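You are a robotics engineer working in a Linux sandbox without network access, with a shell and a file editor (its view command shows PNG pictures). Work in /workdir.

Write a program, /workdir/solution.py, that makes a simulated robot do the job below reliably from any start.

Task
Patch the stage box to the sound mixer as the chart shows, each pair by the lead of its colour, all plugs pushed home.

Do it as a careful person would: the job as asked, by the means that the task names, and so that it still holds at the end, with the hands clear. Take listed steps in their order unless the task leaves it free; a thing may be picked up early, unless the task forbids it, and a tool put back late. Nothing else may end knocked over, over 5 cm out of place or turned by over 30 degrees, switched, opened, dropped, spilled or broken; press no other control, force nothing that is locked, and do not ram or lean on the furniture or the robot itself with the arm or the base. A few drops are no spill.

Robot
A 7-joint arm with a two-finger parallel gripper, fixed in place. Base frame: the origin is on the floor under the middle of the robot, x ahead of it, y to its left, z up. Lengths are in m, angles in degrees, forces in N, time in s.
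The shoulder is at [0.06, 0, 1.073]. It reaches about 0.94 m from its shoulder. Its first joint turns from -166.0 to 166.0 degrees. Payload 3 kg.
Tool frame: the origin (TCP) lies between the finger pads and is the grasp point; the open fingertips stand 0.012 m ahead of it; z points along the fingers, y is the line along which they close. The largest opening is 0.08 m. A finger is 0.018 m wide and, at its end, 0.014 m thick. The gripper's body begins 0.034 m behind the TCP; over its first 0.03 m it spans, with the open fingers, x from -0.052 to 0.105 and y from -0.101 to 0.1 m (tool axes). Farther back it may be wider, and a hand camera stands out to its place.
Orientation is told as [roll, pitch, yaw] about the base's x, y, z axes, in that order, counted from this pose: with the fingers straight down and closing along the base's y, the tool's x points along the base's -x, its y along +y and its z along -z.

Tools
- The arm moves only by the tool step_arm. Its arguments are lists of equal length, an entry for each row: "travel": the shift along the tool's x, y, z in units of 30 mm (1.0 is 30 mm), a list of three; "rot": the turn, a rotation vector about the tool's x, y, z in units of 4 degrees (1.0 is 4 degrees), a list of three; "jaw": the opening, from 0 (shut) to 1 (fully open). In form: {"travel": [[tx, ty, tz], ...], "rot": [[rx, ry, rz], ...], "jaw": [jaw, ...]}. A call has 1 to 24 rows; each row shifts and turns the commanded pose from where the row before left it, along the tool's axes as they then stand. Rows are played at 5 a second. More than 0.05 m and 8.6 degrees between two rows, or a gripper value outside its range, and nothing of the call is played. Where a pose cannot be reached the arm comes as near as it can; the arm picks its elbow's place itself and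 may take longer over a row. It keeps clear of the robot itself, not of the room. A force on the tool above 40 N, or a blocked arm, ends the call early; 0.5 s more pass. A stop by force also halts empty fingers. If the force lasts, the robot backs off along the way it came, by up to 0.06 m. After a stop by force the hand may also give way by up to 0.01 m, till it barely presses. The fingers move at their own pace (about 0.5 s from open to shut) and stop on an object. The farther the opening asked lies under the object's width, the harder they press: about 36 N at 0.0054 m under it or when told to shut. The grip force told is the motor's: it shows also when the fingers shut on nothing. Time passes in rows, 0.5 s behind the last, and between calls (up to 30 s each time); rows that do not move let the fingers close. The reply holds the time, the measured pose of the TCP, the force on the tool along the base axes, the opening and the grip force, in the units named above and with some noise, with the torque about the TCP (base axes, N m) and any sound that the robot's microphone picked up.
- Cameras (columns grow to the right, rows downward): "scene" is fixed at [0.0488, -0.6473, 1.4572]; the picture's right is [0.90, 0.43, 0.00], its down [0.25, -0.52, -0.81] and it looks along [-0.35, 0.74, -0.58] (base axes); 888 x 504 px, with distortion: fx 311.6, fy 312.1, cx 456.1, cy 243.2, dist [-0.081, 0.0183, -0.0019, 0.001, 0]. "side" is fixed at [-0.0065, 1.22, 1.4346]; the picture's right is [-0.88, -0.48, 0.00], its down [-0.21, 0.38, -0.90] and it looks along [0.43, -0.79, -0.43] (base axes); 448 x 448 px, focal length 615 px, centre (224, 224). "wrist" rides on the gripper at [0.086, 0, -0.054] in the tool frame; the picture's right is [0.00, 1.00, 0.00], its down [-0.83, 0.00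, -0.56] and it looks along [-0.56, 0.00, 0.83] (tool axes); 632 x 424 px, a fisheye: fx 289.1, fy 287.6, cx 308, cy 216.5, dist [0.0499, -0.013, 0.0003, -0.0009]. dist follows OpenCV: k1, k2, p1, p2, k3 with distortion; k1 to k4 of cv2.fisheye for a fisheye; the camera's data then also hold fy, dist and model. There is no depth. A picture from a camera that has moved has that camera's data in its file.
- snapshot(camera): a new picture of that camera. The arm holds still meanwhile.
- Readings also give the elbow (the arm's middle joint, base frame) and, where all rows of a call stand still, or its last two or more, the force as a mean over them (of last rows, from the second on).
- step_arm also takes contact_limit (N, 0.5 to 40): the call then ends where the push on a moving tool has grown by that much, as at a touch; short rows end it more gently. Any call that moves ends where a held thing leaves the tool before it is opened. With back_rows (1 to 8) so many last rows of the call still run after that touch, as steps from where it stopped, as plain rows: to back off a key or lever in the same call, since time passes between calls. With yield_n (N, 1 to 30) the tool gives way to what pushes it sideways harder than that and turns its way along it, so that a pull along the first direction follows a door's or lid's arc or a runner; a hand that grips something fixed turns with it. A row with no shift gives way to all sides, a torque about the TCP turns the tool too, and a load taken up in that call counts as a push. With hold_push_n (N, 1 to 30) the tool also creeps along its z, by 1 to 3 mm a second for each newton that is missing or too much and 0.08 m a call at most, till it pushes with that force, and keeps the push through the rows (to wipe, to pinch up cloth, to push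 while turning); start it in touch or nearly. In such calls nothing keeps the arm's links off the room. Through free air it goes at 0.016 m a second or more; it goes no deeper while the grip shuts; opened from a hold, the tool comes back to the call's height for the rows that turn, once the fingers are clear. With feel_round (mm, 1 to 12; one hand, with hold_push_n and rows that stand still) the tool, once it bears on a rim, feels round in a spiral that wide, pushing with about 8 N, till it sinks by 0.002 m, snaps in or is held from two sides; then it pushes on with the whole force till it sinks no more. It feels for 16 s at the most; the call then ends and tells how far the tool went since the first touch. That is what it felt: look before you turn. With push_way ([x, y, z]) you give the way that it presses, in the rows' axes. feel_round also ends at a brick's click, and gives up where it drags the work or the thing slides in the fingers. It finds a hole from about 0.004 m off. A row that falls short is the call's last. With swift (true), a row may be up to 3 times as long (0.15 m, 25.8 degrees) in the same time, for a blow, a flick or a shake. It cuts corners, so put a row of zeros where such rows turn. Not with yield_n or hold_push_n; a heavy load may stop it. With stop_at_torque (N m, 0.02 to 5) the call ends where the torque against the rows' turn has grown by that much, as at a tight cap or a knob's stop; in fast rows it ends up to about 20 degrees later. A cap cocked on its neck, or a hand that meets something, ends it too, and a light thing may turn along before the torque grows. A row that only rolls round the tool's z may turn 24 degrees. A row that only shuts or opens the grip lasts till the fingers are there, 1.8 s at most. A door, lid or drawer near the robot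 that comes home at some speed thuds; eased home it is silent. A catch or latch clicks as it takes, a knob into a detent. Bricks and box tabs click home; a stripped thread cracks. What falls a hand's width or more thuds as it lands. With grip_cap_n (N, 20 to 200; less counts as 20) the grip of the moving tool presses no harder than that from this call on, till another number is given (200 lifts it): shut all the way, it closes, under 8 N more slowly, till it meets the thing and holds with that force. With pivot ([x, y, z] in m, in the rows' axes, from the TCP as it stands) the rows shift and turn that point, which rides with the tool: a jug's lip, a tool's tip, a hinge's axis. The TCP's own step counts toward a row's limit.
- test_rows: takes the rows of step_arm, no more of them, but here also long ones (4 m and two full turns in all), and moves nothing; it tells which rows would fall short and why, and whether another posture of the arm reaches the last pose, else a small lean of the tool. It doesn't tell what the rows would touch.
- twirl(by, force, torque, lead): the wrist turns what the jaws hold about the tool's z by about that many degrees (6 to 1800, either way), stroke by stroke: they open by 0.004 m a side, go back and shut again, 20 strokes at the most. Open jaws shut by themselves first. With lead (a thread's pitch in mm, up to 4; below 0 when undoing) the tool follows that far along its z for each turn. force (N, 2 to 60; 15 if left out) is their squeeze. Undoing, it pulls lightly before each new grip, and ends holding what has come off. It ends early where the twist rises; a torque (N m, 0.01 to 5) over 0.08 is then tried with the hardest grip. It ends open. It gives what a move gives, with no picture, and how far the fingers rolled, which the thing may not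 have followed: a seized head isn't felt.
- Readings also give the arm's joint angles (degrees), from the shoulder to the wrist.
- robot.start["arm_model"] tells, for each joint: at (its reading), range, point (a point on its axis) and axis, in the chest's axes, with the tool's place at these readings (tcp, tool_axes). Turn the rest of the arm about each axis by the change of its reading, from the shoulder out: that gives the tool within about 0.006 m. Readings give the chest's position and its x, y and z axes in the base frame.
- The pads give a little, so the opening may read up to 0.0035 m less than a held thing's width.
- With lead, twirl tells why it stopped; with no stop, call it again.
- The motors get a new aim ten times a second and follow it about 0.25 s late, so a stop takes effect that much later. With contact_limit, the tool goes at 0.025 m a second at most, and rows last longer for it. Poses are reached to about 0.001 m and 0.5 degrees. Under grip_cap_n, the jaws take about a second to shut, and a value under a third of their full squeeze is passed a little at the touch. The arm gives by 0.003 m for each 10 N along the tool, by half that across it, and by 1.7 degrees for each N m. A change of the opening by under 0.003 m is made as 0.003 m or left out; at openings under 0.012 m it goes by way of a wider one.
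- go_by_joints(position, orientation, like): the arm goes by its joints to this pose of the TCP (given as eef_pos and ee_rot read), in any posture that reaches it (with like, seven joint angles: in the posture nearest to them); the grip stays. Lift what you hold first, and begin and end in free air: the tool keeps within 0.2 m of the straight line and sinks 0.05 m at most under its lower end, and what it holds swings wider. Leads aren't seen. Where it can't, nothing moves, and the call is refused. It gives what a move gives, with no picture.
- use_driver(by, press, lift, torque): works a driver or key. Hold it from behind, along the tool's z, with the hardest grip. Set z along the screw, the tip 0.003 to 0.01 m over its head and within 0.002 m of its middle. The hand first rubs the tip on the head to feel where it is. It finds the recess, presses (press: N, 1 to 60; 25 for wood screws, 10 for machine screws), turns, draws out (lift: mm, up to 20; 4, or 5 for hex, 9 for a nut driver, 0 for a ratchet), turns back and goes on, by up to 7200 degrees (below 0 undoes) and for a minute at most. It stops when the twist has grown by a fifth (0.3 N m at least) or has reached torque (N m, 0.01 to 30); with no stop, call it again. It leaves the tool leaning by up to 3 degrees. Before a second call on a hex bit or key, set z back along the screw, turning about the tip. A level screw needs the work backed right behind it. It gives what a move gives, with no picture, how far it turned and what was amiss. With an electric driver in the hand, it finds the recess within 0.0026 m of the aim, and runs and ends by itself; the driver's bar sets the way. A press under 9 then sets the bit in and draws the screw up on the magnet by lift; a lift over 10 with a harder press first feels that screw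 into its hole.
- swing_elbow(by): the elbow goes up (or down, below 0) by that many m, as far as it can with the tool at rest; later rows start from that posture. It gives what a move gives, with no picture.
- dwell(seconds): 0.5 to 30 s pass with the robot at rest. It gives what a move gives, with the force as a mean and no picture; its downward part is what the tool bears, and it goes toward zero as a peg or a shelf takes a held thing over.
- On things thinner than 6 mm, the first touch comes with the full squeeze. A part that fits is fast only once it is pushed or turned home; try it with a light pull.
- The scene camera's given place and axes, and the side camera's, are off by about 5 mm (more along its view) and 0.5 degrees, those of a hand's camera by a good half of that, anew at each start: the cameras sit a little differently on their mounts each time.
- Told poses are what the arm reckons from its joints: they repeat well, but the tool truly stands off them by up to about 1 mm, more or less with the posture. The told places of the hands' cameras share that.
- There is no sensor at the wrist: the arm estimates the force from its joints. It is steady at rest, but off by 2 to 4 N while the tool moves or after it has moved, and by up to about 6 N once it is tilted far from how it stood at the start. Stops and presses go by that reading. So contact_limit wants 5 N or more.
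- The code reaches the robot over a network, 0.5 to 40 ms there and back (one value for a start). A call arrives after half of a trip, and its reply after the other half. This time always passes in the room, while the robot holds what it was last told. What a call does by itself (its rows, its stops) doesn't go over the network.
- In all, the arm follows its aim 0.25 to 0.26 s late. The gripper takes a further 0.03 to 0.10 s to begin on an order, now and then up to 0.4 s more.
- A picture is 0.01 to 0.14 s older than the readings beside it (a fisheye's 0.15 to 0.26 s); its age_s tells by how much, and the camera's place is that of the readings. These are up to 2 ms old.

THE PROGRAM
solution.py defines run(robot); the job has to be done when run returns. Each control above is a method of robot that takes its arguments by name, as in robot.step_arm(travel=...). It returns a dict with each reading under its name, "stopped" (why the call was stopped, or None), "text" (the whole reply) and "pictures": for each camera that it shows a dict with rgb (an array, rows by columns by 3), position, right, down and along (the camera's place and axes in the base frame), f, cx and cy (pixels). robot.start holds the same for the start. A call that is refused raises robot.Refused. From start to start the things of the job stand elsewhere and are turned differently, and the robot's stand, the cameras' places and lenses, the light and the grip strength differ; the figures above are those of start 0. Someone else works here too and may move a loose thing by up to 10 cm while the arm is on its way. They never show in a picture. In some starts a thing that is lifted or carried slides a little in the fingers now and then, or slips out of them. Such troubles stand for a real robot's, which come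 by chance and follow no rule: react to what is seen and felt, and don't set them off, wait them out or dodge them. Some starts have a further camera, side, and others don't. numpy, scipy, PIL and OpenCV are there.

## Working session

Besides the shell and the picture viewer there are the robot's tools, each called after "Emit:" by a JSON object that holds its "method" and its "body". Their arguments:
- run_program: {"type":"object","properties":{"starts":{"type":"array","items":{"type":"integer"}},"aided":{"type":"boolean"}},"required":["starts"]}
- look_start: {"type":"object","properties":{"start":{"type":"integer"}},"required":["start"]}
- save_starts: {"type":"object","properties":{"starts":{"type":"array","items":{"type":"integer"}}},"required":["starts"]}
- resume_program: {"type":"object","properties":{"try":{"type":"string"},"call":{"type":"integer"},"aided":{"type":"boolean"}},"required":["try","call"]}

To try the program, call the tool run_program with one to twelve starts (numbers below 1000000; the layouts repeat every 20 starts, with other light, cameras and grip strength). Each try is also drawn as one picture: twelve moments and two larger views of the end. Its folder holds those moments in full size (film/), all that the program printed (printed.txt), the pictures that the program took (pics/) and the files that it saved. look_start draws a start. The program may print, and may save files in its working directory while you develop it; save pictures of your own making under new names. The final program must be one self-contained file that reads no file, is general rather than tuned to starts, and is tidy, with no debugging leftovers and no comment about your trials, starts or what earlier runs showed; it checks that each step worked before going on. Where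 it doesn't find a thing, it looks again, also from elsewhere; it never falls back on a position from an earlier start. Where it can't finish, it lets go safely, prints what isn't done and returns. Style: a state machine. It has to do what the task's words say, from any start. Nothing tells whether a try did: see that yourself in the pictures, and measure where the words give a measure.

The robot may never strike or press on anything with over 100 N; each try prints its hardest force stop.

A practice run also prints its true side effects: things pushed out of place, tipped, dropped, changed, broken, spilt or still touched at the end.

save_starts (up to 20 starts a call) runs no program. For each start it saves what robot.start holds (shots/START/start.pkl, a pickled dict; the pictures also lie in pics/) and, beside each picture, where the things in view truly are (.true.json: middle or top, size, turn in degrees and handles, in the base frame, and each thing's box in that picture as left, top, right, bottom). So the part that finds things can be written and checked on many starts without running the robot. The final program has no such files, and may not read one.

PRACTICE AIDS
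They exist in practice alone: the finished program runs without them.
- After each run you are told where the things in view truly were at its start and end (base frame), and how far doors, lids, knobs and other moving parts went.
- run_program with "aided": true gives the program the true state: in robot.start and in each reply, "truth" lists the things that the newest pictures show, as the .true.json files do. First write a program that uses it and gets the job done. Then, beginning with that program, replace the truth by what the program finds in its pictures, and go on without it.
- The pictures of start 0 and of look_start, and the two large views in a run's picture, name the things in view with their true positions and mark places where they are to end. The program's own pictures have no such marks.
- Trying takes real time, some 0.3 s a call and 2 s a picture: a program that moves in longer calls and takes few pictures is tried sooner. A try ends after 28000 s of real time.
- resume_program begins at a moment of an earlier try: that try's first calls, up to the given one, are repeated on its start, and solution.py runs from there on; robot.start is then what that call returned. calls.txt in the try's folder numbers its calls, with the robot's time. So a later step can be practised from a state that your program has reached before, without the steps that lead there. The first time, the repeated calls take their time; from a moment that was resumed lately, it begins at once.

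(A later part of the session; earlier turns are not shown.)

```bash
cd /workdir; cat src/a_head.py src/b_boxes.py
```

```text
"""Patch the stage box to the sound mixer as the chart shows.

The hand camera finds the two rows of sockets and reads the chart against the
labels on the boxes.  Then one plug after the other is picked up, measured in
the fingers and pushed home.  A plug that the hand cannot take from the side is
first pinched by the ends of its barrel and laid down where there is room.

Lengths are in metres and angles in degrees.
"""
import itertools
from collections import Counter
from copy import copy
from dataclasses import dataclass, replace
from enum import Enum, auto
from functools import cached_property, lru_cache

import cv2
import numpy as np
from scipy.optimize import least_squares, linear_sum_assignment
from scipy.spatial.transform import Rotation

UP = np.array([0.0, 0.0, 1.0])

# A plug, measured along its axis from the middle of its barrel.
BARREL_HALF, BARREL_RADIUS = 0.0152, 0.007
PIN_END, PIN_RADIUS = 0.045, 0.0032
BOOT_END, BOOT_MIDDLE = -0.025, -0.0205
SEEN_BARREL = (-0.0148, 0.0151, 0.00675)    # its back, front and radius, as their edges show in a picture
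SEEN_PIN = (0.044, 0.003)                   # the same for its tip and radius
CORD_RADIUS, CORD_LENGTH = 0.0025, 0.51
CORD_BEND, EASY_SPAN = 0.11, 0.45           # a seated plug's cord bends so far back, and then spans this
HUES = {"red": 357.0, "orange": 26.0, "yellow": 51.0, "green": 134.0, "blue": 217.0}
COLOURS = (*HUES, "white")

# A box and its row of sockets.
SOCKETS, SOCKET_PITCH, SOCKET_HEIGHT = 6, 0.04, 0.04
RING_RADIUS, HOLE_RADIUS, LABEL_RISE = 0.0086, 0.004, 0.022
HOME_DEPTH, HOME_TOLERANCE = 0.0305, 0.0015  # of a pin's tip behind the ring
BOX_LENGTH, BOX_DEPTH, BOX_HEIGHT = 0.26, 0.12, 0.076
BOX_FRICTION, FRICTION_RADIUS = 28.0, 0.07    # N, and the lever at which it resists a turn
FARTHEST_SHOVE = 0.03
USUAL_TABLE_HEIGHT = 0.75

# The arm and the hand.
WRIST_TO_TCP, WRIST_OFFSET, LONGEST_STRETCH = 0.207, 0.088, 0.708
YAW_RANGE = (-108, 198)
FINGERTIP, FINGER_HALF_WIDTH, FULL_OPENING = 0.012, 0.009, 0.08

# How the hand works.
DEEP_GRIP = 0.0048                          # the fingertips' depth under a plug's axis
PINCH_RISE, PINCH_OPENING = 0.004, 0.044    # their height over it, and their gap, for a pinch
SAG = 0.0006                                # by how much a pin that has entered its hole is raised
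SPARE = 0.002                               # room for the error of a plug's place in a scan
HOVER, CARRY_HEIGHT, TRAVEL_HEIGHT = 0.045, 0.1, 0.135
TUG_LENGTH = 0.07                           # by which a plug is drawn out of a tight spot by its cord
SNAG_FORCE = 7.5                            # N; far less than it takes to drag a box by a cord
OVERVIEW = (0, 0.1, 0.2, 0, -15)            # of a box: across, out, height, turn and lean


# --------------------------------------------------------------------------
# Geometry
# --------------------------------------------------------------------------

def unit(v):
    v = np.asarray(v, float)
    return v / (np.linalg.norm(v, axis=-1, keepdims=True) + 1e-12)


def heading(yaw):
    """The level unit vector at this yaw."""
    return np.array([np.cos(np.radians(yaw)), np.sin(np.radians(yaw)), 0.0])


def yaw_of(v):
    return float(np.degrees(np.arctan2(v[1], v[0])))


def wrap(angle):
    return (angle + 180.0) % 360.0 - 180.0


def flat_distance(a, b):
    return float(np.linalg.norm((np.asarray(a) - b)[:2]))


def tool_axes(yaw, lean=0.0, roll=0.0):
    """Tool axes with the camera facing `yaw` and the fingers leaning that way by `lean`."""
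    turn = Rotation.from_euler("xyz", [roll, -lean, yaw], degrees=True)
    return turn.as_matrix() @ np.diag([-1.0, 1.0, -1.0])


@dataclass
class Pose:
    """A place of the TCP, with the hand's angles as in `tool_axes`."""
    position: np.ndarray
    yaw: float
    lean: float = 0.0
    roll: float = 0.0

    @classmethod
    def of(cls, reading):
        roll, pitch, yaw = reading["ee_rot"]
        return cls(np.array(reading["eef_pos"], float), yaw, -pitch, roll)

    @cached_property
    def axes(self):
        return tool_axes(self.yaw, self.lean, self.roll)

    def shifted(self, offset):
        return replace(self, position=self.position + offset)

    def at_height(self, z):
        return self.shifted((z - self.position[2]) * UP)

    def spun(self, angle):
        """The pose turned about the line of the fingers."""
        axes = self.axes @ Rotation.from_euler("z", angle, degrees=True).as_matrix()
        roll, pitch, yaw = Rotation.from_matrix(axes @ tool_axes(0)).as_euler("xyz", degrees=True)
        return Pose(self.position, yaw, -pitch, roll)


def hand_parts(opening):
    """The hand as blocks, each with its limits along the tool's x, y and z."""
    half = opening / 2
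    parts = [((-0.052, -0.02), (-0.017, 0.017), (-0.09, -0.044)),
             ((0.06, 0.1), (-0.014, 0.014), (-0.075, -0.048))]
    for side in (-1, 1):
        parts.append(((-0.0095, 0.0095), (side * half, side * (half + 0.0135)), (-0.011, FINGERTIP)))
        parts.append(((-0.011, 0.011), (side * (half + 0.005), side * (half + 0.022)), (-0.034, -0.009)))
        for y in np.arange(0, 0.1, 0.025):
            parts.append(((-0.019, 0.019), (side * y, side * (y + 0.026)), (-0.07, -0.034)))
    return parts


def grid(*axes):
    """All combinations of the given values, one in each row."""
    return np.stack(np.meshgrid(*axes, indexing="ij"), -1).reshape(-1, len(axes))


# --------------------------------------------------------------------------
# Pictures
# --------------------------------------------------------------------------

class View:
    """A fisheye picture of the hand camera, with the camera's place."""

    def __init__(self, picture, reading, mount_error=np.zeros(6)):
        self.rgb = np.ascontiguousarray(picture["rgb"])
        self.tool, self.opening = Pose.of(reading), reading["opening"]
        self.focal = np.array([picture["f"], picture["fy"]], float)
        self.middle = np.array([picture["cx"], picture["cy"]], float)
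        self.dist = np.asarray(picture["dist"], float)
        self.told_position = np.asarray(picture["position"], float)
        told_axes = np.column_stack([picture["right"], picture["down"], picture["along"]])
        self.told_axes = Rotation.from_matrix(told_axes).as_matrix()
        self.correct(mount_error)

    def correct(self, mount_error):
        """Allow for the camera's shift and turn on its mount, given in its own axes."""
        self.position = self.told_position + self.told_axes @ mount_error[:3]
        self.axes = self.told_axes @ Rotation.from_rotvec(mount_error[3:]).as_matrix()

    def _stretch(self, angle):
        square, k = angle * angle, self.dist
        return 1 + square * (k[0] + square * (k[1] + square * (k[2] + square * k[3])))

    def project(self, points):
        local = (np.asarray(points, float) - self.position) @ self.axes
        radius = np.hypot(local[..., 0], local[..., 1]) + 1e-12
        angle = np.arctan2(radius, local[..., 2])
        scale = angle * self._stretch(angle) / radius
        return self.middle + self.focal * local[..., :2] * scale[..., None]

    def rays(self, pixels):
        plane = (np.asarray(pixels, float) - self.middle) / self.focal
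        radius = np.linalg.norm(plane, axis=-1, keepdims=True) + 1e-12
        angle = radius
        for _ in range(8):
            angle = radius / self._stretch(angle)
        return np.concatenate([plane / radius * np.sin(angle), np.cos(angle)], -1) @ self.axes.T

    def hit(self, pixels, point, normal):
        """Where the rays of these pixels meet a plane."""
        rays = self.rays(pixels)
        length = ((point - self.position) @ normal) / (rays @ normal)
        return self.position + rays * length[..., None]

    def shows(self, pixels):
        """Which pixels lie within the picture and the lens's circle."""
        height, width = self.rgb.shape[:2]
        inside = ((pixels > 2) & (pixels < [width - 3, height - 3])).all(-1)
        return inside & (np.linalg.norm(pixels - self.middle, axis=-1) < 0.475 * width)

    def cover(self, solids):
        """A mask of the pixels that convex solids cover, each given by points on it."""
        mask = np.zeros(self.rgb.shape[:2], np.float32)
        for points in solids:
            outline = cv2.convexHull(np.round(self.project(points) * 16).astype(np.int32))
            cv2.fillConvexPoly(mask, outline, 1.0, shift=4)
        return mask

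    @cached_property
    def hand(self):
        """A mask of the pixels that the hand itself covers."""
        return self.cover(self.tool.position + grid(*part) @ self.tool.axes.T
                          for part in hand_parts(self.opening) if part[0][1] < 0.05)

    @cached_property
    def fingers(self):
        """Like `hand`, but a little smaller, so that the flanks of a held plug lie outside it."""
        return cv2.erode(self.hand, np.ones((1, 11)))

    @cached_property
    def tones(self):
        return blur(self.rgb.astype(np.float32), 0.6)

    @cached_property
    def light(self):
        """The brightness round each pixel, against which its edges are weighed."""
        return blur(grey(self.rgb), 4.0) + 25

    @cached_property
    def shares(self):
        return colour_shares(blur(self.rgb, 0.6), white_of(self.rgb))


def sample(image, pixels):
    """An image's values at any array of pixel places."""
    count = pixels[..., 0].size
    flat = np.zeros((-(-count // 1024) * 1024, 2), np.float32)
    flat[:count] = pixels.reshape(-1, 2)
    values = cv2.remap(image, flat.reshape(-1, 1024, 2), None, cv2.INTER_LINEAR,
                       borderMode=cv2.BORDER_REPLICATE)
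    return values.reshape(len(flat), -1)[:count].reshape(pixels.shape[:-1] + image.shape[2:])


class Sheet:
    """A rectangle in the room, cut into square cells, onto which views are redrawn."""

    def __init__(self, centre, right, down, width, height, cell):
        self.right, self.down, self.cell = right, down, cell
        columns, rows = int(round(width / cell)) + 1, int(round(height / cell)) + 1
        self.corner = centre - (right * (columns - 1) + down * (rows - 1)) * cell / 2
        self.points = self.point(*np.meshgrid(np.arange(columns), np.arange(rows)))

    def point(self, column, row):
        return self.corner + self.cell * (np.multiply.outer(column, self.right)
                                          + np.multiply.outer(row, self.down))

    def cells(self, points):
        offset = (np.asarray(points) - self.corner) / self.cell
        return np.stack([offset @ self.right, offset @ self.down], -1)

    def draw(self, view, image=None):
        """The view (or an image made of it) on this sheet, and which cells it covers."""
        pixels = view.project(self.points)
        image = view.rgb if image is None else image
        return sample(image.astype(np.float32), pixels), view.shows(pixels)


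def grey(rgb):
    return rgb.astype(np.float32).mean(-1)


def blur(image, sigma):
    return cv2.GaussianBlur(image, (0, 0), sigma)


def disc(radius):
    size = 2 * int(round(radius)) + 1
    return cv2.getStructuringElement(cv2.MORPH_ELLIPSE, (size, size))


def peaks(score, floor, spacing):
    """Local maxima above a floor as (column, row, value), the best first."""
    top = (score >= cv2.dilate(score, disc(spacing))) & (score > floor)
    rows, columns = np.nonzero(top)
    return sorted(zip(columns, rows, score[rows, columns]), key=lambda peak: -peak[2])


def summit(score):
    """The highest point of a score map, to a fraction of a cell, and its value."""
    row, column = np.unravel_index(np.argmax(score), score.shape)
    place = np.array([column, row], float)
    if 0 < row < score.shape[0] - 1 and 0 < column < score.shape[1] - 1:
        for k, (a, b, c) in enumerate((score[row, column - 1:column + 2], score[row - 1:row + 2, column])):
            place[k] += 0.5 * (a - c) / min(a - 2 * b + c, -1e-9)
    return place, float(score[row, column])


def colour_shares(rgb, white, palest=0.22):
    """For each hue of the leads, how surely (0 to 1) each pixel has it."""
    balanced = np.clip(rgb.astype(np.float32) / 255 * (white.mean() / white), 0, 1).astype(np.float32)
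    hue, saturation, value = np.moveaxis(cv2.cvtColor(balanced, cv2.COLOR_RGB2HSV), -1, 0)
    vivid = np.clip((saturation - palest) / 0.2, 0, 1) * np.clip((saturation * value - 0.04) / 0.04, 0, 1)
    bounds = {"red": (335, 372), "orange": (12, 41), "yellow": (41, 75), "green": (95, 170), "blue": (198, 232)}
    shares = {}
    for colour, (low, high) in bounds.items():
        inside = (high - low) / 2 - np.abs(wrap(hue - (low + high) / 2))
        shares[colour] = (vivid * np.clip(0.5 + inside / 6, 0, 1)).astype(np.float32)
    return shares


def white_of(rgb):
    """The colour that grey things have in this picture."""
    pixels = rgb[::4, ::4].reshape(-1, 3).astype(np.float32)
    high, low = pixels.max(1), pixels.min(1)
    pale = pixels[(high < 250) & (low > 0.7 * high) & (high > np.percentile(high, 35))]
    return np.median(pale, 0) if len(pale) > 100 else np.ones(3, np.float32)


# --------------------------------------------------------------------------
# The boxes
# --------------------------------------------------------------------------

@dataclass
class Box:
    """A box, placed by the middle of its row of sockets and the way that plugs go in."""
    middle: np.ndarray
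    yaw: float

    @property
    def inward(self):
        return heading(self.yaw)

    @property
    def right(self):
        return heading(self.yaw - 90)

    def socket(self, index):
        return self.middle + np.multiply.outer((np.asarray(index) - (SOCKETS - 1) / 2) * SOCKET_PITCH, self.right)

    def local(self, points):
        """Points as (to the right, in front of the face, above the table)."""
        offset = np.asarray(points) - self.middle
        return np.stack([offset @ self.right, -offset @ self.inward, offset[..., 2] + SOCKET_HEIGHT], -1)

    def distance(self, points):
        """How far points are from the box."""
        middle = np.array([0, -BOX_DEPTH / 2, 0])
        half = np.array([BOX_LENGTH / 2, BOX_DEPTH / 2, BOX_HEIGHT])
        return np.linalg.norm(np.maximum(np.abs(self.local(points) - middle) - half, 0), axis=-1)


def between(boxes):
    """The line through both rows of sockets, as one box."""
    across = boxes[1].middle - boxes[0].middle
    yaw = yaw_of(across) + 90 * np.sign(across @ boxes[0].right)
    return Box((boxes[0].middle + boxes[1].middle) / 2, wrap(yaw))


def glimpse_stage_box(view, shoulder):
    """A rough place for the stage box: the largest blue patch of a box's size within reach."""
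    blue = colour_shares(blur(view.rgb, 1.0), white_of(view.rgb))["blue"]
    centre = np.array([shoulder[0], shoulder[1], USUAL_TABLE_HEIGHT + BOX_HEIGHT / 2])
    sheet = Sheet(centre, heading(-90), heading(180), 2.1, 2.1, 0.005)
    share, covered = sheet.draw(view, blue)
    mask = ((share > 0.5) & covered).astype(np.uint8)
    mask = cv2.morphologyEx(cv2.morphologyEx(mask, cv2.MORPH_OPEN, disc(2)), cv2.MORPH_CLOSE, disc(5))
    outlines = cv2.findContours(mask, cv2.RETR_EXTERNAL, cv2.CHAIN_APPROX_SIMPLE)[0]
    for outline in sorted(outlines, key=cv2.contourArea, reverse=True):
        corners = sheet.point(*cv2.boxPoints(cv2.minAreaRect(outline)).T)
        short, long = sorted((corners[1] - corners[0], corners[2] - corners[1]), key=np.linalg.norm)
        if 0.17 < np.linalg.norm(long) < 0.42 and 0.07 < np.linalg.norm(short) < 0.26:
            inward = unit(np.cross(UP, long))
            inward *= np.sign(inward @ (corners.mean(0) - centre))
            return Box(corners.mean(0) - inward * np.linalg.norm(short) * 0.4, yaw_of(inward))
    return None


def ring_pattern(cell, scale=1.0):
    """A socket as it looks from the front: a dark hole in a light ring on a darker face."""
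    half = int(round(1.3 * RING_RADIUS * scale / cell))
    radius = np.hypot(*np.mgrid[-half:half + 1, -half:half + 1]) * cell / scale
    ring = np.clip((RING_RADIUS - radius) / cell + 0.5, 0, 1) * np.clip((radius - HOLE_RADIUS) / cell + 0.5, 0, 1)
    return blur(ring.astype(np.float32), 0.0005 / cell)


def match_row(view, near):
    """The row of sockets in a view, given a box that stands roughly where it is."""
    sheet = Sheet(near.middle, near.right, -UP, 0.7, 0.3, 0.001)
    image, covered = sheet.draw(view, grey(view.rgb))
    score = np.zeros(image.shape, np.float32)
    for scale in (0.7, 0.83, 1.0, 1.2, 1.45):
        pattern = ring_pattern(sheet.cell, scale)
        half = len(pattern) // 2
        inner = score[half:-half, half:-half]
        np.maximum(inner, cv2.matchTemplate(image, pattern, cv2.TM_CCOEFF_NORMED), out=inner)
    found = peaks(score * covered, 0.68, 8)[:24]
    pixels = np.array([view.project(sheet.point(column, row)) for column, row, _ in found])
    rows = []
    for first, last in itertools.permutations(pixels, 2):
        rays = view.rays([first, last])
        if rays[:, 2].max() > -0.1:
            continue
        ends = rays / -rays[:, 2:]
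        ends = view.position + ends * (SOCKETS - 1) * SOCKET_PITCH / np.linalg.norm(ends[1] - ends[0])
        box = Box(ends.mean(0), yaw_of(ends[1] - ends[0]) + 90)
        expected = view.project(box.socket(np.arange(SOCKETS)))
        miss = np.linalg.norm(expected[:, None] - pixels, axis=-1).min(1)
        if miss.max() < 2.0 and abs(wrap(box.yaw - near.yaw)) < 45 and np.linalg.norm(box.middle - near.middle) < 0.16:
            rows.append((miss.max(), box))
    return min(rows, key=lambda row: row[0])[1] if rows else None


def find_row(view, near):
    """As `match_row`, but bearing a wrong guess at the box's yaw and distance."""
    rows = (match_row(view, Box(near.middle + shift * near.inward, near.yaw + turn))
            for turn in (0, -14, 14, -28, 28) for shift in (0, -0.05, 0.05))
    return next((row for row in rows if row is not None), None)


def locate_ring(view, box, centre, search=0.005, hidden=None):
    """The pixel of a socket's middle, if its ring shows near `centre`.

    `hidden` tells which pixels of the view something else covers.
    """
    cell = 0.0004
    pattern = ring_pattern(cell)
    size = (len(pattern) - 1) * cell + 2 * search
    sheet = Sheet(centre, box.right, -UP, size, size, cell)
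    image, covered = sheet.draw(view, grey(view.rgb))
    if hidden is not None:
        covered &= sheet.draw(view, hidden)[0] < 0.5
    weight = covered.astype(np.float32)
    ones = np.ones_like(pattern)

    def total(picture, kernel):
        return cv2.matchTemplate(picture * weight, kernel, cv2.TM_CCORR).astype(float)

    image = (image - image.mean()) / 255
    count = total(weight, ones) + 1e-6
    sum_image, sum_pattern = total(image, ones), total(weight, pattern)
    spread = (total(image ** 2, ones) - sum_image ** 2 / count) * (total(weight, pattern ** 2) - sum_pattern ** 2 / count)
    score = (total(image, pattern) - sum_image * sum_pattern / count) / np.sqrt(np.maximum(spread, 1e-3))
    place, value = summit(score * (count > 0.35 * pattern.size))
    if value < 0.75 or place.min() < 1 or place.max() > len(score) - 2:
        return None
    return view.project(sheet.point(*(place + len(pattern) // 2)))


def faces_camera(view, box, centre):
    """Whether a socket is seen from near enough and squarely enough to be measured."""
    sight = centre - view.position
    return np.linalg.norm(sight) < 0.36 and unit(sight) @ box.inward > 0.5


def calibrate(views, boxes, mount_error, search):
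    """Fit the boxes' places and the camera's error on its mount to the rings in all views.

    Returns the boxes, the mount error and the typical miss in pixels.
    """
    sightings = []
    for view in views:
        view.correct(mount_error)
        for b, box in enumerate(boxes):
            for index in range(SOCKETS):
                if faces_camera(view, box, box.socket(index)):
                    pixel = locate_ring(view, box, box.socket(index), search)
                    if pixel is not None:
                        sightings.append((view, b, index, pixel))

    def unpack(x):
        return [Box(np.array([*x[7 + 3 * b:9 + 3 * b], x[6]]), x[9 + 3 * b]) for b in range(len(boxes))]

    def misses(x):
        fitted = unpack(x)
        for view in views:
            view.correct(x[:6])
        miss = [view.project(fitted[b].socket(index)) - pixel for view, b, index, pixel in sightings]
        return np.concatenate([*miss, x[:3] / 0.003, x[3:6] / np.radians(0.3)])

    start = np.concatenate([mount_error, [boxes[0].middle[2]], *([*box.middle[:2], box.yaw] for box in boxes)])
    fit = least_squares(misses, start, loss="soft_l1", f_scale=0.5, x_scale="jac")
    miss = misses(fit.x)[:-6]
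    enough = all(sum(s[1] == b for s in sightings) >= 2 * SOCKETS for b in range(len(boxes)))
    return unpack(fit.x), fit.x[:6], float(np.median(np.abs(miss))) if enough else np.inf


def top_marks(view, box, margin=0.0):
    """The print and the knobs on a box's top, as seen from straight above."""
    centre = box.middle + BOX_DEPTH / 2 * box.inward + (BOX_HEIGHT - SOCKET_HEIGHT) * UP
    sheet = Sheet(centre, box.right, -box.inward, BOX_LENGTH - 0.01 + 2 * margin, BOX_DEPTH - 0.01 + 2 * margin, 0.001)
    image, covered = sheet.draw(view, np.log(grey(view.rgb) + 25))
    seen = cv2.erode((covered & (sheet.draw(view, view.hand)[0] < 0.5)).astype(np.uint8), disc(5))
    return (blur(image, 1.0) - blur(image, 4.0)) * seen


def track_box(view, box, marks):
    """Where a box stands now, by the marks on its top, or None if they don't show."""
    def search(box, margin, turns):
        results = []
        for turn in turns:
            turned = Box(box.middle, box.yaw + turn)
            place, value = summit(cv2.matchTemplate(top_marks(view, turned, margin), marks, cv2.TM_CCORR_NORMED))
            shift = place * 0.001 - margin
            results.append((value, Box(box.middle + shift @ [turned.right, -turned.inward], turned.yaw)))
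        return max(results, key=lambda result: result[0])

    value, found = search(box, 0.015, np.arange(-4, 4.1, 1))
    if value < 0.6:
        found = search(box, 0.12, np.arange(-36, 37, 2))[1]
    value, found = search(found, 0.005, np.arange(-1, 1.1, 0.125))
    return found if value > 0.5 else None
```

```bash
cd /workdir; cat src/c_chart.py src/d_plugs.py src/e_arm.py
```

```text
# --------------------------------------------------------------------------
# The chart
# --------------------------------------------------------------------------

def word_shape(ink, margin=0, stretch=1.0, slant=0.0):
    """A word's ink, centred and brought to a standard size, with a margin to slide it in."""
    weight = (np.clip(ink - 0.3 * np.percentile(ink, 98), 0, None) + 1e-9).ravel()
    cells = grid(np.arange(ink.shape[0]), np.arange(ink.shape[1]))[:, ::-1]
    centre = np.average(cells, 0, weight)
    spread = np.sqrt(np.average((cells - centre) ** 2, 0, weight))
    x, y = np.meshgrid(np.arange(-40 - 4 * margin, 41 + 4 * margin), np.arange(-12 - margin, 13 + margin))
    x, y = x * stretch * spread[0] / 18, y * spread[1] / 5.5
    return blur(sample(np.pad(ink, 1), centre + 1 + np.stack([x + slant * y, y], -1)), 1.0)


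def match_word(ink, labels):
    """How well a word matches each of a box's labels."""
    shapes = [word_shape(ink, 2, stretch, slant) for stretch, slant in grid(np.linspace(0.9, 1.1, 7), [-0.15, 0, 0.15])]
    return [np.mean([max(cv2.matchTemplate(shape, look, cv2.TM_CCOEFF_NORMED).max() for shape in shapes)
                     for look in label] or 0.0) for label in labels]


def read_labels(views, box):
    """For each socket the shape of its label, in the two views that show it best."""
    labels = []
    for index in range(SOCKETS):
        centre = box.socket(index) + LABEL_RISE * UP
        sheet = Sheet(centre, box.right, -UP, 0.97 * SOCKET_PITCH, 0.017, 0.0004)
        shapes = []
        for view in sorted(views, key=lambda view: -unit(centre - view.position) @ box.inward
                           / np.linalg.norm(centre - view.position)):
            image, covered = sheet.draw(view, grey(view.rgb))
            if covered.all() and not sheet.draw(view, view.hand)[0].any():
                shapes.append(word_shape(np.clip(image - np.percentile(image, 30), 0, None)))
        labels.append(shapes[:2])
    return labels


def find_chart_rows(view, boxes):
    """The pixels of both ends of each coloured lead drawn on the chart, from the top down."""
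    front = between(boxes)
    centre = front.middle + front.inward * (BOX_DEPTH + 0.08) + 0.1 * UP
    sheet = Sheet(centre, front.right, -UP, 0.7, 0.4, 0.001)
    sights = sheet.points - view.position
    clear = np.ones(sights.shape[:2], bool)
    for box in boxes:
        top = view.position + sights * ((box.middle[2] - SOCKET_HEIGHT + BOX_HEIGHT - view.position[2])
                                        / np.minimum(sights[..., 2:], -1e-6))
        clear &= (box.local(top)[..., 1] < -BOX_DEPTH - 0.004) | (np.abs(box.local(top)[..., 0]) > BOX_LENGTH)
    rows = []
    for colour, share in colour_shares(blur(view.rgb, 0.6), white_of(view.rgb), 0.12).items():
        image, covered = sheet.draw(view, share)
        mask = cv2.morphologyEx(((image > 0.5) & covered & clear).astype(np.uint8), cv2.MORPH_OPEN, np.ones((3, 3)))
        mask = cv2.morphologyEx(mask, cv2.MORPH_CLOSE, np.ones((1, 41)))
        outlines = cv2.findContours(mask, cv2.RETR_EXTERNAL, cv2.CHAIN_APPROX_NONE)[0]
        if not outlines:
            return None
        filled = cv2.drawContours(np.zeros_like(mask), [max(outlines, key=cv2.contourArea)], 0, 1, -1)
        cells = np.argwhere(filled)[:, ::-1].astype(float)
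        along = np.linalg.svd(cells - cells.mean(0), full_matrices=False)[2][0]
        along *= np.sign(along[0])
        reach = (cells - cells.mean(0)) @ along
        ends = cells.mean(0) + np.outer([reach.min(), reach.max()], along)
        rows.append((colour, ends))
    rows.sort(key=lambda row: row[1][:, 1].mean())
    return sheet, rows


def read_chart(view, boxes, labels):
    """For each colour its socket on either box, or None where the chart can't be read for sure."""
    found = find_chart_rows(view, boxes)
    if found is None:
        return None
    sheet, rows = found
    ends = np.concatenate([row[1] for row in rows])
    readings = []
    for white_row in range(len(COLOURS)):
        lines = [line for line in range(len(COLOURS)) if line != white_row]
        ideal = np.array([(side, line) for line in lines for side in (-1.0, 1.0)])
        mapping = cv2.findHomography(ideal, ends)[0]
        if mapping is None or np.abs(cv2.perspectiveTransform(ideal[None], mapping)[0] - ends)[:, 1].max() > 3:
            continue
        colours = [row[0] for row in rows]
        colours.insert(white_row, "white")
        sockets, doubt = [], 0.0
        for columns, names in zip((np.linspace(-2.15, -1.08, 130), np.linspace(1.1, 1.7, 72)), labels):
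            likeness = []
            for line in range(len(COLOURS)):
                places = np.stack(np.meshgrid(columns, line + np.linspace(-0.42, 0.42, 40)), -1)
                cells = cv2.perspectiveTransform(places, mapping)
                image = sample(grey(view.rgb), view.project(sheet.point(cells[..., 0], cells[..., 1])))
                ink = cv2.morphologyEx(image, cv2.MORPH_BLACKHAT, np.ones((25, 13)))
                likeness.append(match_word(ink, names))
            likeness = np.array(likeness)
            order = linear_sum_assignment(-likeness)[1]
            matched = likeness[:, order]
            own = np.diag(matched)
            margin = (own[:, None] + own - matched - matched.T + np.eye(len(own))).min()
            doubt = max(doubt, 0.6 - own.min(), 0.06 - margin)
            sockets.append(order)
        if doubt <= 0:
            readings.append({colour: (int(a), int(b)) for colour, a, b in zip(colours, *sockets)})
    return readings[0] if len(readings) == 1 else None


# --------------------------------------------------------------------------
# The plugs
# --------------------------------------------------------------------------

@dataclass(eq=False)
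class Plug:
    """A plug, placed by the middle of its barrel and the way its pin points."""
    colour: str
    centre: np.ndarray
    axis: np.ndarray
    score: float = 0.0

    @property
    def yaw(self):
        return yaw_of(self.axis)

    @property
    def slope(self):
        return float(np.degrees(np.arcsin(self.axis[2])))

    def point(self, along):
        return self.centre + np.multiply.outer(along, self.axis)

    def spine(self):
        """Points along the plug and its radius at each."""
        along = np.linspace(BOOT_END, PIN_END, 15)
        return self.point(along), np.where(np.abs(along) <= BARREL_HALF, BARREL_RADIUS, PIN_RADIUS)

    def solid(self, start, end, radius):
        """Points round both ends of a stretch of the plug."""
        side = unit(np.cross(self.axis, UP))
        angles = np.linspace(0, 2 * np.pi, 12, endpoint=False)
        rim = radius * (np.outer(np.cos(angles), side) + np.outer(np.sin(angles), np.cross(side, self.axis)))
        return np.concatenate([self.point(start) + rim, self.point(end) + rim])


class TableMap:
    """A view redrawn as seen from above, with what each cell seems to show."""

    def __init__(self, view, sheet, hidden):
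        self.sheet, self.view = sheet, view
        rgb, covered = sheet.draw(view)
        self.seen = covered & (sheet.draw(view, hidden)[0] < 0.5)
        self.shares = {colour: sheet.draw(view, share)[0] * self.seen for colour, share in view.shares.items()}
        self.coloured = np.max(list(self.shares.values()), 0)
        light = rgb.max(-1)
        coarse = cv2.resize(np.clip(light, 0, 255).astype(np.uint8), None, fx=0.5, fy=0.5, interpolation=cv2.INTER_AREA)
        table = cv2.resize(cv2.medianBlur(coarse, 21), light.shape[::-1]).astype(np.float32)
        self.ratio = (light + 4) / (table + 4)
        plain = (1 - self.coloured) * self.seen
        self.shares["white"] = plain * np.clip((self.ratio - 0.82) / 0.36, 0, 1)
        self.black = self.seen * np.clip((0.8 - self.ratio) / 0.35, 0, 1)
        self.metal = cv2.dilate(plain * np.clip((np.abs(self.ratio - 1) - 0.06) / 0.25, 0, 1), disc(1))
        self.clutter = np.maximum(self.coloured, np.clip((np.abs(self.ratio - 1) - 0.08) / 0.08, 0, 1) * self.seen)

    def likeness(self, colour, centres, yaws):
        """How much plugs with these places and yaws (arrays of equal shape) look like being there."""
        forward = np.stack([np.cos(np.radians(yaws)), np.sin(np.radians(yaws)), 0 * yaws], -1)
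        ahead = np.stack([forward @ self.sheet.right, forward @ self.sheet.down], -1) * 0.001 / self.sheet.cell
        aside = ahead[..., ::-1] * [-1, 1]
        cells = self.sheet.cells(centres)

        def values(image, along, across):
            spots = grid(along, across)
            return sample(image, cells[..., None, :] + spots[:, :1] * ahead[..., None, :]
                          + spots[:, 1:] * aside[..., None, :])

        share = self.shares[colour]
        barrel = np.linspace(-12, 12, 7)
        boot = values(self.black, [-19, -21, -23], [-1, 1]).mean(-1)
        pin = values(self.metal, np.linspace(20, 43, 7), [0]).mean(-1)
        cord = values(share, [-29, -32, -35], [-1.5, 0, 1.5]).max(-1)
        if colour != "white":
            body = values(share, barrel * 1.08, [-4.5, 0, 4.5]).mean(-1)
            around = values(share, [-10, 0, 10], [-10.5, 10.5]).mean(-1) + values(share, [-20, 20], [-6, 6]).mean(-1)
            stray = values(share, [22, 26], [0]).mean(-1)
            return (body - 0.25 * around) * (0.35 + 0.3 * boot + 0.15 * pin + 0.2 * cord - 0.2 * stray)
        left, inner_left, middle, inner_right, right = (values(self.ratio, barrel, [t]) for t in (-10, -5, 0, 5, 10))
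        flanks = np.minimum(*(np.clip(0.3 + (inner - outer) / 0.1, 0, 1).mean(-1)
                              for inner, outer in ((inner_left, left), (inner_right, right))))
        ridge = (middle - np.maximum(inner_left, inner_right)).mean(-1) / np.maximum(middle.mean(-1) - 0.9, 0.2)
        blemish = values(np.maximum(self.black, self.coloured), barrel * 1.08, [-3, 0, 3]).mean(-1)
        spread = np.minimum(*(values(self.black, [-21], [t])[..., 0] for t in (-9, 9)))
        endless = values(share, [22, 28, 34, 40, 52, 58], [0]).mean(-1)
        return (np.sqrt(flanks * boot) * (0.4 + 0.4 * pin + 0.2 * cord) - blemish - 0.5 * spread
                - np.clip(ridge - 0.2, 0, 1) - 0.8 * np.clip(endless - 0.6, 0, 1))

    def find_plugs(self, colour):
        """The plugs of a colour that lie on the table, the surest first."""
        if colour == "white":
            boots = peaks(blur(self.black, 2.0) - blur(self.black, 7.0), 0.15, 5)[:60]
            spots = np.array([self.sheet.point(column, row) for column, row, _ in boots]).reshape(-1, 1, 3)
            yaws = np.tile(np.arange(0.0, 360, 5), (len(spots), 1))
            centres = spots - BOOT_MIDDLE * np.array([heading(yaw) for yaw in np.arange(0.0, 360, 5)])
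        else:
            barrels = peaks(blur(self.shares[colour], 5.0), 0.45, 8)[:20]
            spots = np.array([self.sheet.point(column, row) for column, row, _ in barrels]).reshape(-1, 1, 3)
            yaws = np.tile(np.arange(0.0, 360, 10), (len(spots), 1))
            centres = np.repeat(spots, yaws.shape[1], 1)
        if len(spots) == 0:
            return []
        scores = self.likeness(colour, centres, yaws)
        plugs = []
        for k in np.argsort(-scores.max(1))[:6]:
            half_turns = np.abs(wrap(yaws[k] - yaws[k, scores[k].argmax()])) > 90
            for best in (scores[k].argmax(), (scores[k] - 9 * ~half_turns).argmax()):
                plugs.append(self.settle(colour, centres[k, best], yaws[k, best]))
        return distinct(plugs)

    def settle(self, colour, centre, yaw):
        """The best fitting plug near a guess."""
        steps = grid(*[(-2, -1, 0, 1, 2)] * 3)
        for size in (2.0, 1.0, 0.5):
            centres = centre + 0.001 * size * steps * [1, 1, 0]
            yaws = yaw + 2 * size * steps[:, 2]
            scores = self.likeness(colour, centres, yaws) - 1e-4 * np.abs(steps).sum(1)
            centre, yaw = centres[scores.argmax()], yaws[scores.argmax()]
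        return Plug(colour, centre, heading(yaw), float(scores.max()))


def distinct(plugs, spacing=0.012):
    """The plugs in order of their scores, without those that repeat a better one."""
    kept = []
    for plug in sorted(plugs, key=lambda plug: -plug.score):
        if all(flat_distance(plug.centre, other.centre) > spacing
               and flat_distance(plug.point(BOOT_MIDDLE), other.point(BOOT_MIDDLE)) > 0.008 for other in kept):
            kept.append(plug)
    return kept


def outline_of(plug, eye, pin=True):
    """Points on the plug's outline as seen from `eye`, the outline's direction and a weight for each."""
    sight = eye - plug.centre
    towards = sight - (sight @ plug.axis) * plug.axis
    distance, towards = np.linalg.norm(towards), unit(towards)
    side = np.cross(plug.axis, towards)
    from_behind = -(sight @ plug.axis) > 0.3 * distance

    def flanks(alongs, radius, weight):
        angle = np.degrees(np.arccos(min(radius / distance, 0.9)))
        return [(along, radius, sign * angle, 0, weight) for along in alongs for sign in (-1, 1)]

    def arc(along, radius, angles, weight):
        return [(along, radius, sign * angle, 1, weight) for angle in angles for sign in (-1, 1)]

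    (back, front, barrel), (tip, shank) = SEEN_BARREL, SEEN_PIN
    parts = flanks(np.linspace(-0.0135, 0.0135, 9), barrel, 1.0)
    parts += arc(front, barrel, (10, 30, 45, 60) if from_behind else (40, 50, 60, 70), 1.0)
    parts += arc(back, barrel, (110, 120, 130, 140) if from_behind else (40, 50, 60, 70), 1.0)
    if pin:
        parts += flanks(np.linspace(0.032, 0.042, 4), shank, 0.3) + arc(tip, 0.93 * shank, (10, 35), 0.7)
    along, radius, angle, round_about, weights = np.array(parts).T[:, :, None]
    cos, sin = np.cos(np.radians(angle)), np.sin(np.radians(angle))
    points = plug.centre + along * plug.axis + radius * (cos * towards + sin * side)
    return points, np.where(round_about, cos * side - sin * towards, plug.axis), weights[:, 0]


def edges_along(plug, view, offsets, pin):
    """The outline's pixels and normals, the strength of edges at offsets across it, and the points' weights."""
    points, tangents, weights = outline_of(plug, view.position, pin)
    pixels = view.project(points)
    normals = unit(view.project(points + 1e-4 * tangents) - pixels)[:, ::-1] * [-1, 1]
    profile = sample(view.tones, pixels[:, None] + offsets[:, None] * normals[:, None])
    light = sample(view.light, pixels)[:, None]
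    strength = np.linalg.norm(np.gradient(profile, offsets, axis=1), axis=-1) / light
    return pixels, normals, strength, weights * (view.shows(pixels) & (sample(view.fingers, pixels) < 0.5))


def fit_plug(guess, view, slack, pin=True):
    """Move a plug till its outline lies on the edges in a view.

    `slack` is how far the guess may be off: along the plug, sideways, up, in yaw and in slope.
    The result's score is the share of the outline that has an edge under it.
    """
    side = unit(np.cross(UP, guess.axis))
    up = np.cross(guess.axis, side)
    offsets = np.arange(-8, 8.01, 0.25)

    def moved(x):
        shift, turn = (x * slack)[:3], np.radians((x * slack)[3:])
        return Plug(guess.colour, guess.centre + shift @ [guess.axis, side, up], unit(guess.axis + turn @ [side, up]))

    def support(x):
        _, _, strength, weights = edges_along(moved(x), view, np.linspace(-1, 1, 5), pin)
        return weights @ np.tanh(strength.max(1) / 0.12) / max(weights.sum(), 1.0)

    def refine(x):
        for reach in (3.0, 2.5, 2.0, 1.5, 1.2, 1.0, 1.0):
            pixels, normals, strength, weights = edges_along(moved(x), view, offsets, pin)
            nearness = np.exp(-0.5 * (offsets / reach) ** 2)
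            pull = strength ** 3 * nearness + 1e-12
            miss = pull @ offsets / pull.sum(1)
            slopes = np.stack([((view.project(outline_of(moved(x + step), view.position, pin)[0]) - pixels)
                                * normals).sum(1) / 0.01 for step in 0.01 * np.eye(5)], 1)
            trust = weights * np.tanh((strength * nearness).max(1) / 0.12) / (0.3 + (miss / reach) ** 2)
            x = x + np.linalg.solve(np.eye(5) + slopes.T @ (slopes * trust[:, None]), slopes.T @ (miss * trust) - x)
        return x

    fits = [refine(np.array([along, 0, 0, 0, 0.0])) for along in (0, -1, 1, -2, 2)]
    best = max(fits, key=lambda x: support(x) - 0.002 * x @ x)
    plug = moved(best)
    plug.score = float(support(best))
    return plug


# --------------------------------------------------------------------------
# The arm
# --------------------------------------------------------------------------

class Snagged(Exception):
    """Something holds the empty hand back."""


class Arm:
    """Straight moves, the grip and the hand camera."""

    def __init__(self, robot):
        self.robot, self.reading = robot, robot.start
        chest = np.array(robot.start["chest axes"]).T
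        self.shoulder = robot.start["chest position"] + chest @ robot.start["arm_model"]["point"][1]
        self.asked_opening = FULL_OPENING
        self.mount_error = np.zeros(6)
        self.heard = ""

    @property
    def pose(self):
        return Pose.of(self.reading)

    @property
    def position(self):
        return self.pose.position

    @property
    def axes(self):
        return self.pose.axes

    @property
    def opening(self):
        return self.reading["opening"]

    def unwound(self, position, yaw):
        """The yaw as the last joint has to reach it, counted from the arm's own direction."""
        return (yaw - yaw_of(position - self.shoulder) + 135) % 360 - 135

    def stretch(self, pose):
        """How far the wrist is from the shoulder in a pose."""
        along = pose.axes[:, 2]
        offset = pose.position - WRIST_TO_TCP * along - self.shoulder
        sideways = np.linalg.norm(offset - (offset @ along) * along)
        return float(np.hypot(sideways - WRIST_OFFSET, offset @ along))

    def reaches(self, pose, margin=0.0):
        return (self.stretch(pose) <= LONGEST_STRETCH - margin
                and YAW_RANGE[0] <= self.unwound(pose.position, pose.yaw) <= YAW_RANGE[1])

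    def within_reach(self, pose):
        """The pose, drawn toward the shoulder as far as needed."""
        while self.stretch(pose) > LONGEST_STRETCH - 0.01:
            pose = pose.shifted(0.005 * unit((self.shoulder - pose.position) * [1, 1, 0]))
        return pose

    def play(self, travel, rot, **options):
        """Play rows given in m and degrees.  Tells why they were stopped, or None."""
        jaw = min(self.asked_opening / FULL_OPENING, 1.0)
        for first in range(0, len(travel), 24):
            rows = slice(first, first + 24)
            self.reading = self.robot.step_arm(travel=(np.array(travel[rows]) / 0.03).tolist(),
                                               rot=(np.array(rot[rows]) / 4).tolist(),
                                               jaw=[jaw] * len(travel[rows]), **options)
            self.heard += str(self.reading.get("heard") or "")
            if self.reading["stopped"]:
                return self.reading["stopped"]
        return None

    def move(self, *poses, step=0.035, turn=7.0, **options):
        """Go through the poses in straight lines.  Tells why it was stopped, or None."""
        def angles(pose):
            yaw = yaw_of(pose.position - self.shoulder) + self.unwound(pose.position, pose.yaw)
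            return np.array([yaw, pose.lean, pose.roll])

        position, axes, start = self.position, self.axes, angles(self.pose)
        travel, rot = [], []
        for pose in poses:
            end, way = angles(pose), pose.position - position
            count = int(max(np.linalg.norm(way) / step, np.linalg.norm(end - start) / turn)) + 1
            for k in range(1, count + 1):
                following = tool_axes(*(start + (end - start) * k / count))
                travel.append(axes.T @ way / count)
                rot.append(Rotation.from_matrix(axes.T @ following).as_rotvec(degrees=True))
                axes = following
            travel.append(np.zeros(3))
            rot.append(np.zeros(3))
            position, start = pose.position, end
        return self.play(travel, rot, **options)

    def creep(self, *poses):
        """Go through the poses gently, as a cord may have caught on the hand.  Tells whether it got there."""
        for pose in poses:
            stopped = self.move(pose, step=0.012, turn=4, contact_limit=SNAG_FORCE)
            if stopped and ("force" not in stopped or self.move(pose, step=0.012, turn=4, contact_limit=SNAG_FORCE)):
                return False
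        return True

    def shift(self, offset, step=0.002, **options):
        """Shift the commanded pose, keeping any push that it has."""
        count = int(np.linalg.norm(offset) / step) + 1
        return self.play([self.axes.T @ offset / count] * count, [np.zeros(3)] * count, **options)

    def stroke(self, direction):
        """Push briskly, and ease off again."""
        return self.play([self.axes.T @ direction * length for length in (0.02, -0.008)], np.zeros((2, 3)))

    def wait(self, rows=1, **options):
        return self.play([np.zeros(3)] * rows, [np.zeros(3)] * rows, **options)

    def is_at(self, pose):
        return np.linalg.norm(self.position - pose.position) < 0.0025 and abs(wrap(self.pose.yaw - pose.yaw)) < 3

    def is_pulled(self):
        return np.linalg.norm(self.reading["wrist_force"]) > SNAG_FORCE

    def is_twisted(self):
        """Whether the elbow or the forearm has drifted to where the joints would run into their limits."""
        joints = self.reading["joint angles"]
        return abs(joints[2]) > 40 or abs(joints[4]) > 100

    def untwist(self):
        """Bring the elbow back over the line from the shoulder to the hand."""
        like = [yaw_of(self.position - self.shoulder), 15, 0, self.reading["joint angles"][3], 0, 50,
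                -self.unwound(self.position, self.pose.yaw)]
        self.reading = self.robot.go_by_joints(position=self.position.tolist(), orientation=self.reading["ee_rot"],
                                               like=[float(angle) for angle in like])

    def grip(self, opening, **options):
        self.asked_opening = opening
        self.wait(3, **options)

    def look(self):
        picture = self.robot.snapshot(camera="wrist")["pictures"]["wrist"]
        return View(picture, self.reading, self.mount_error)
```

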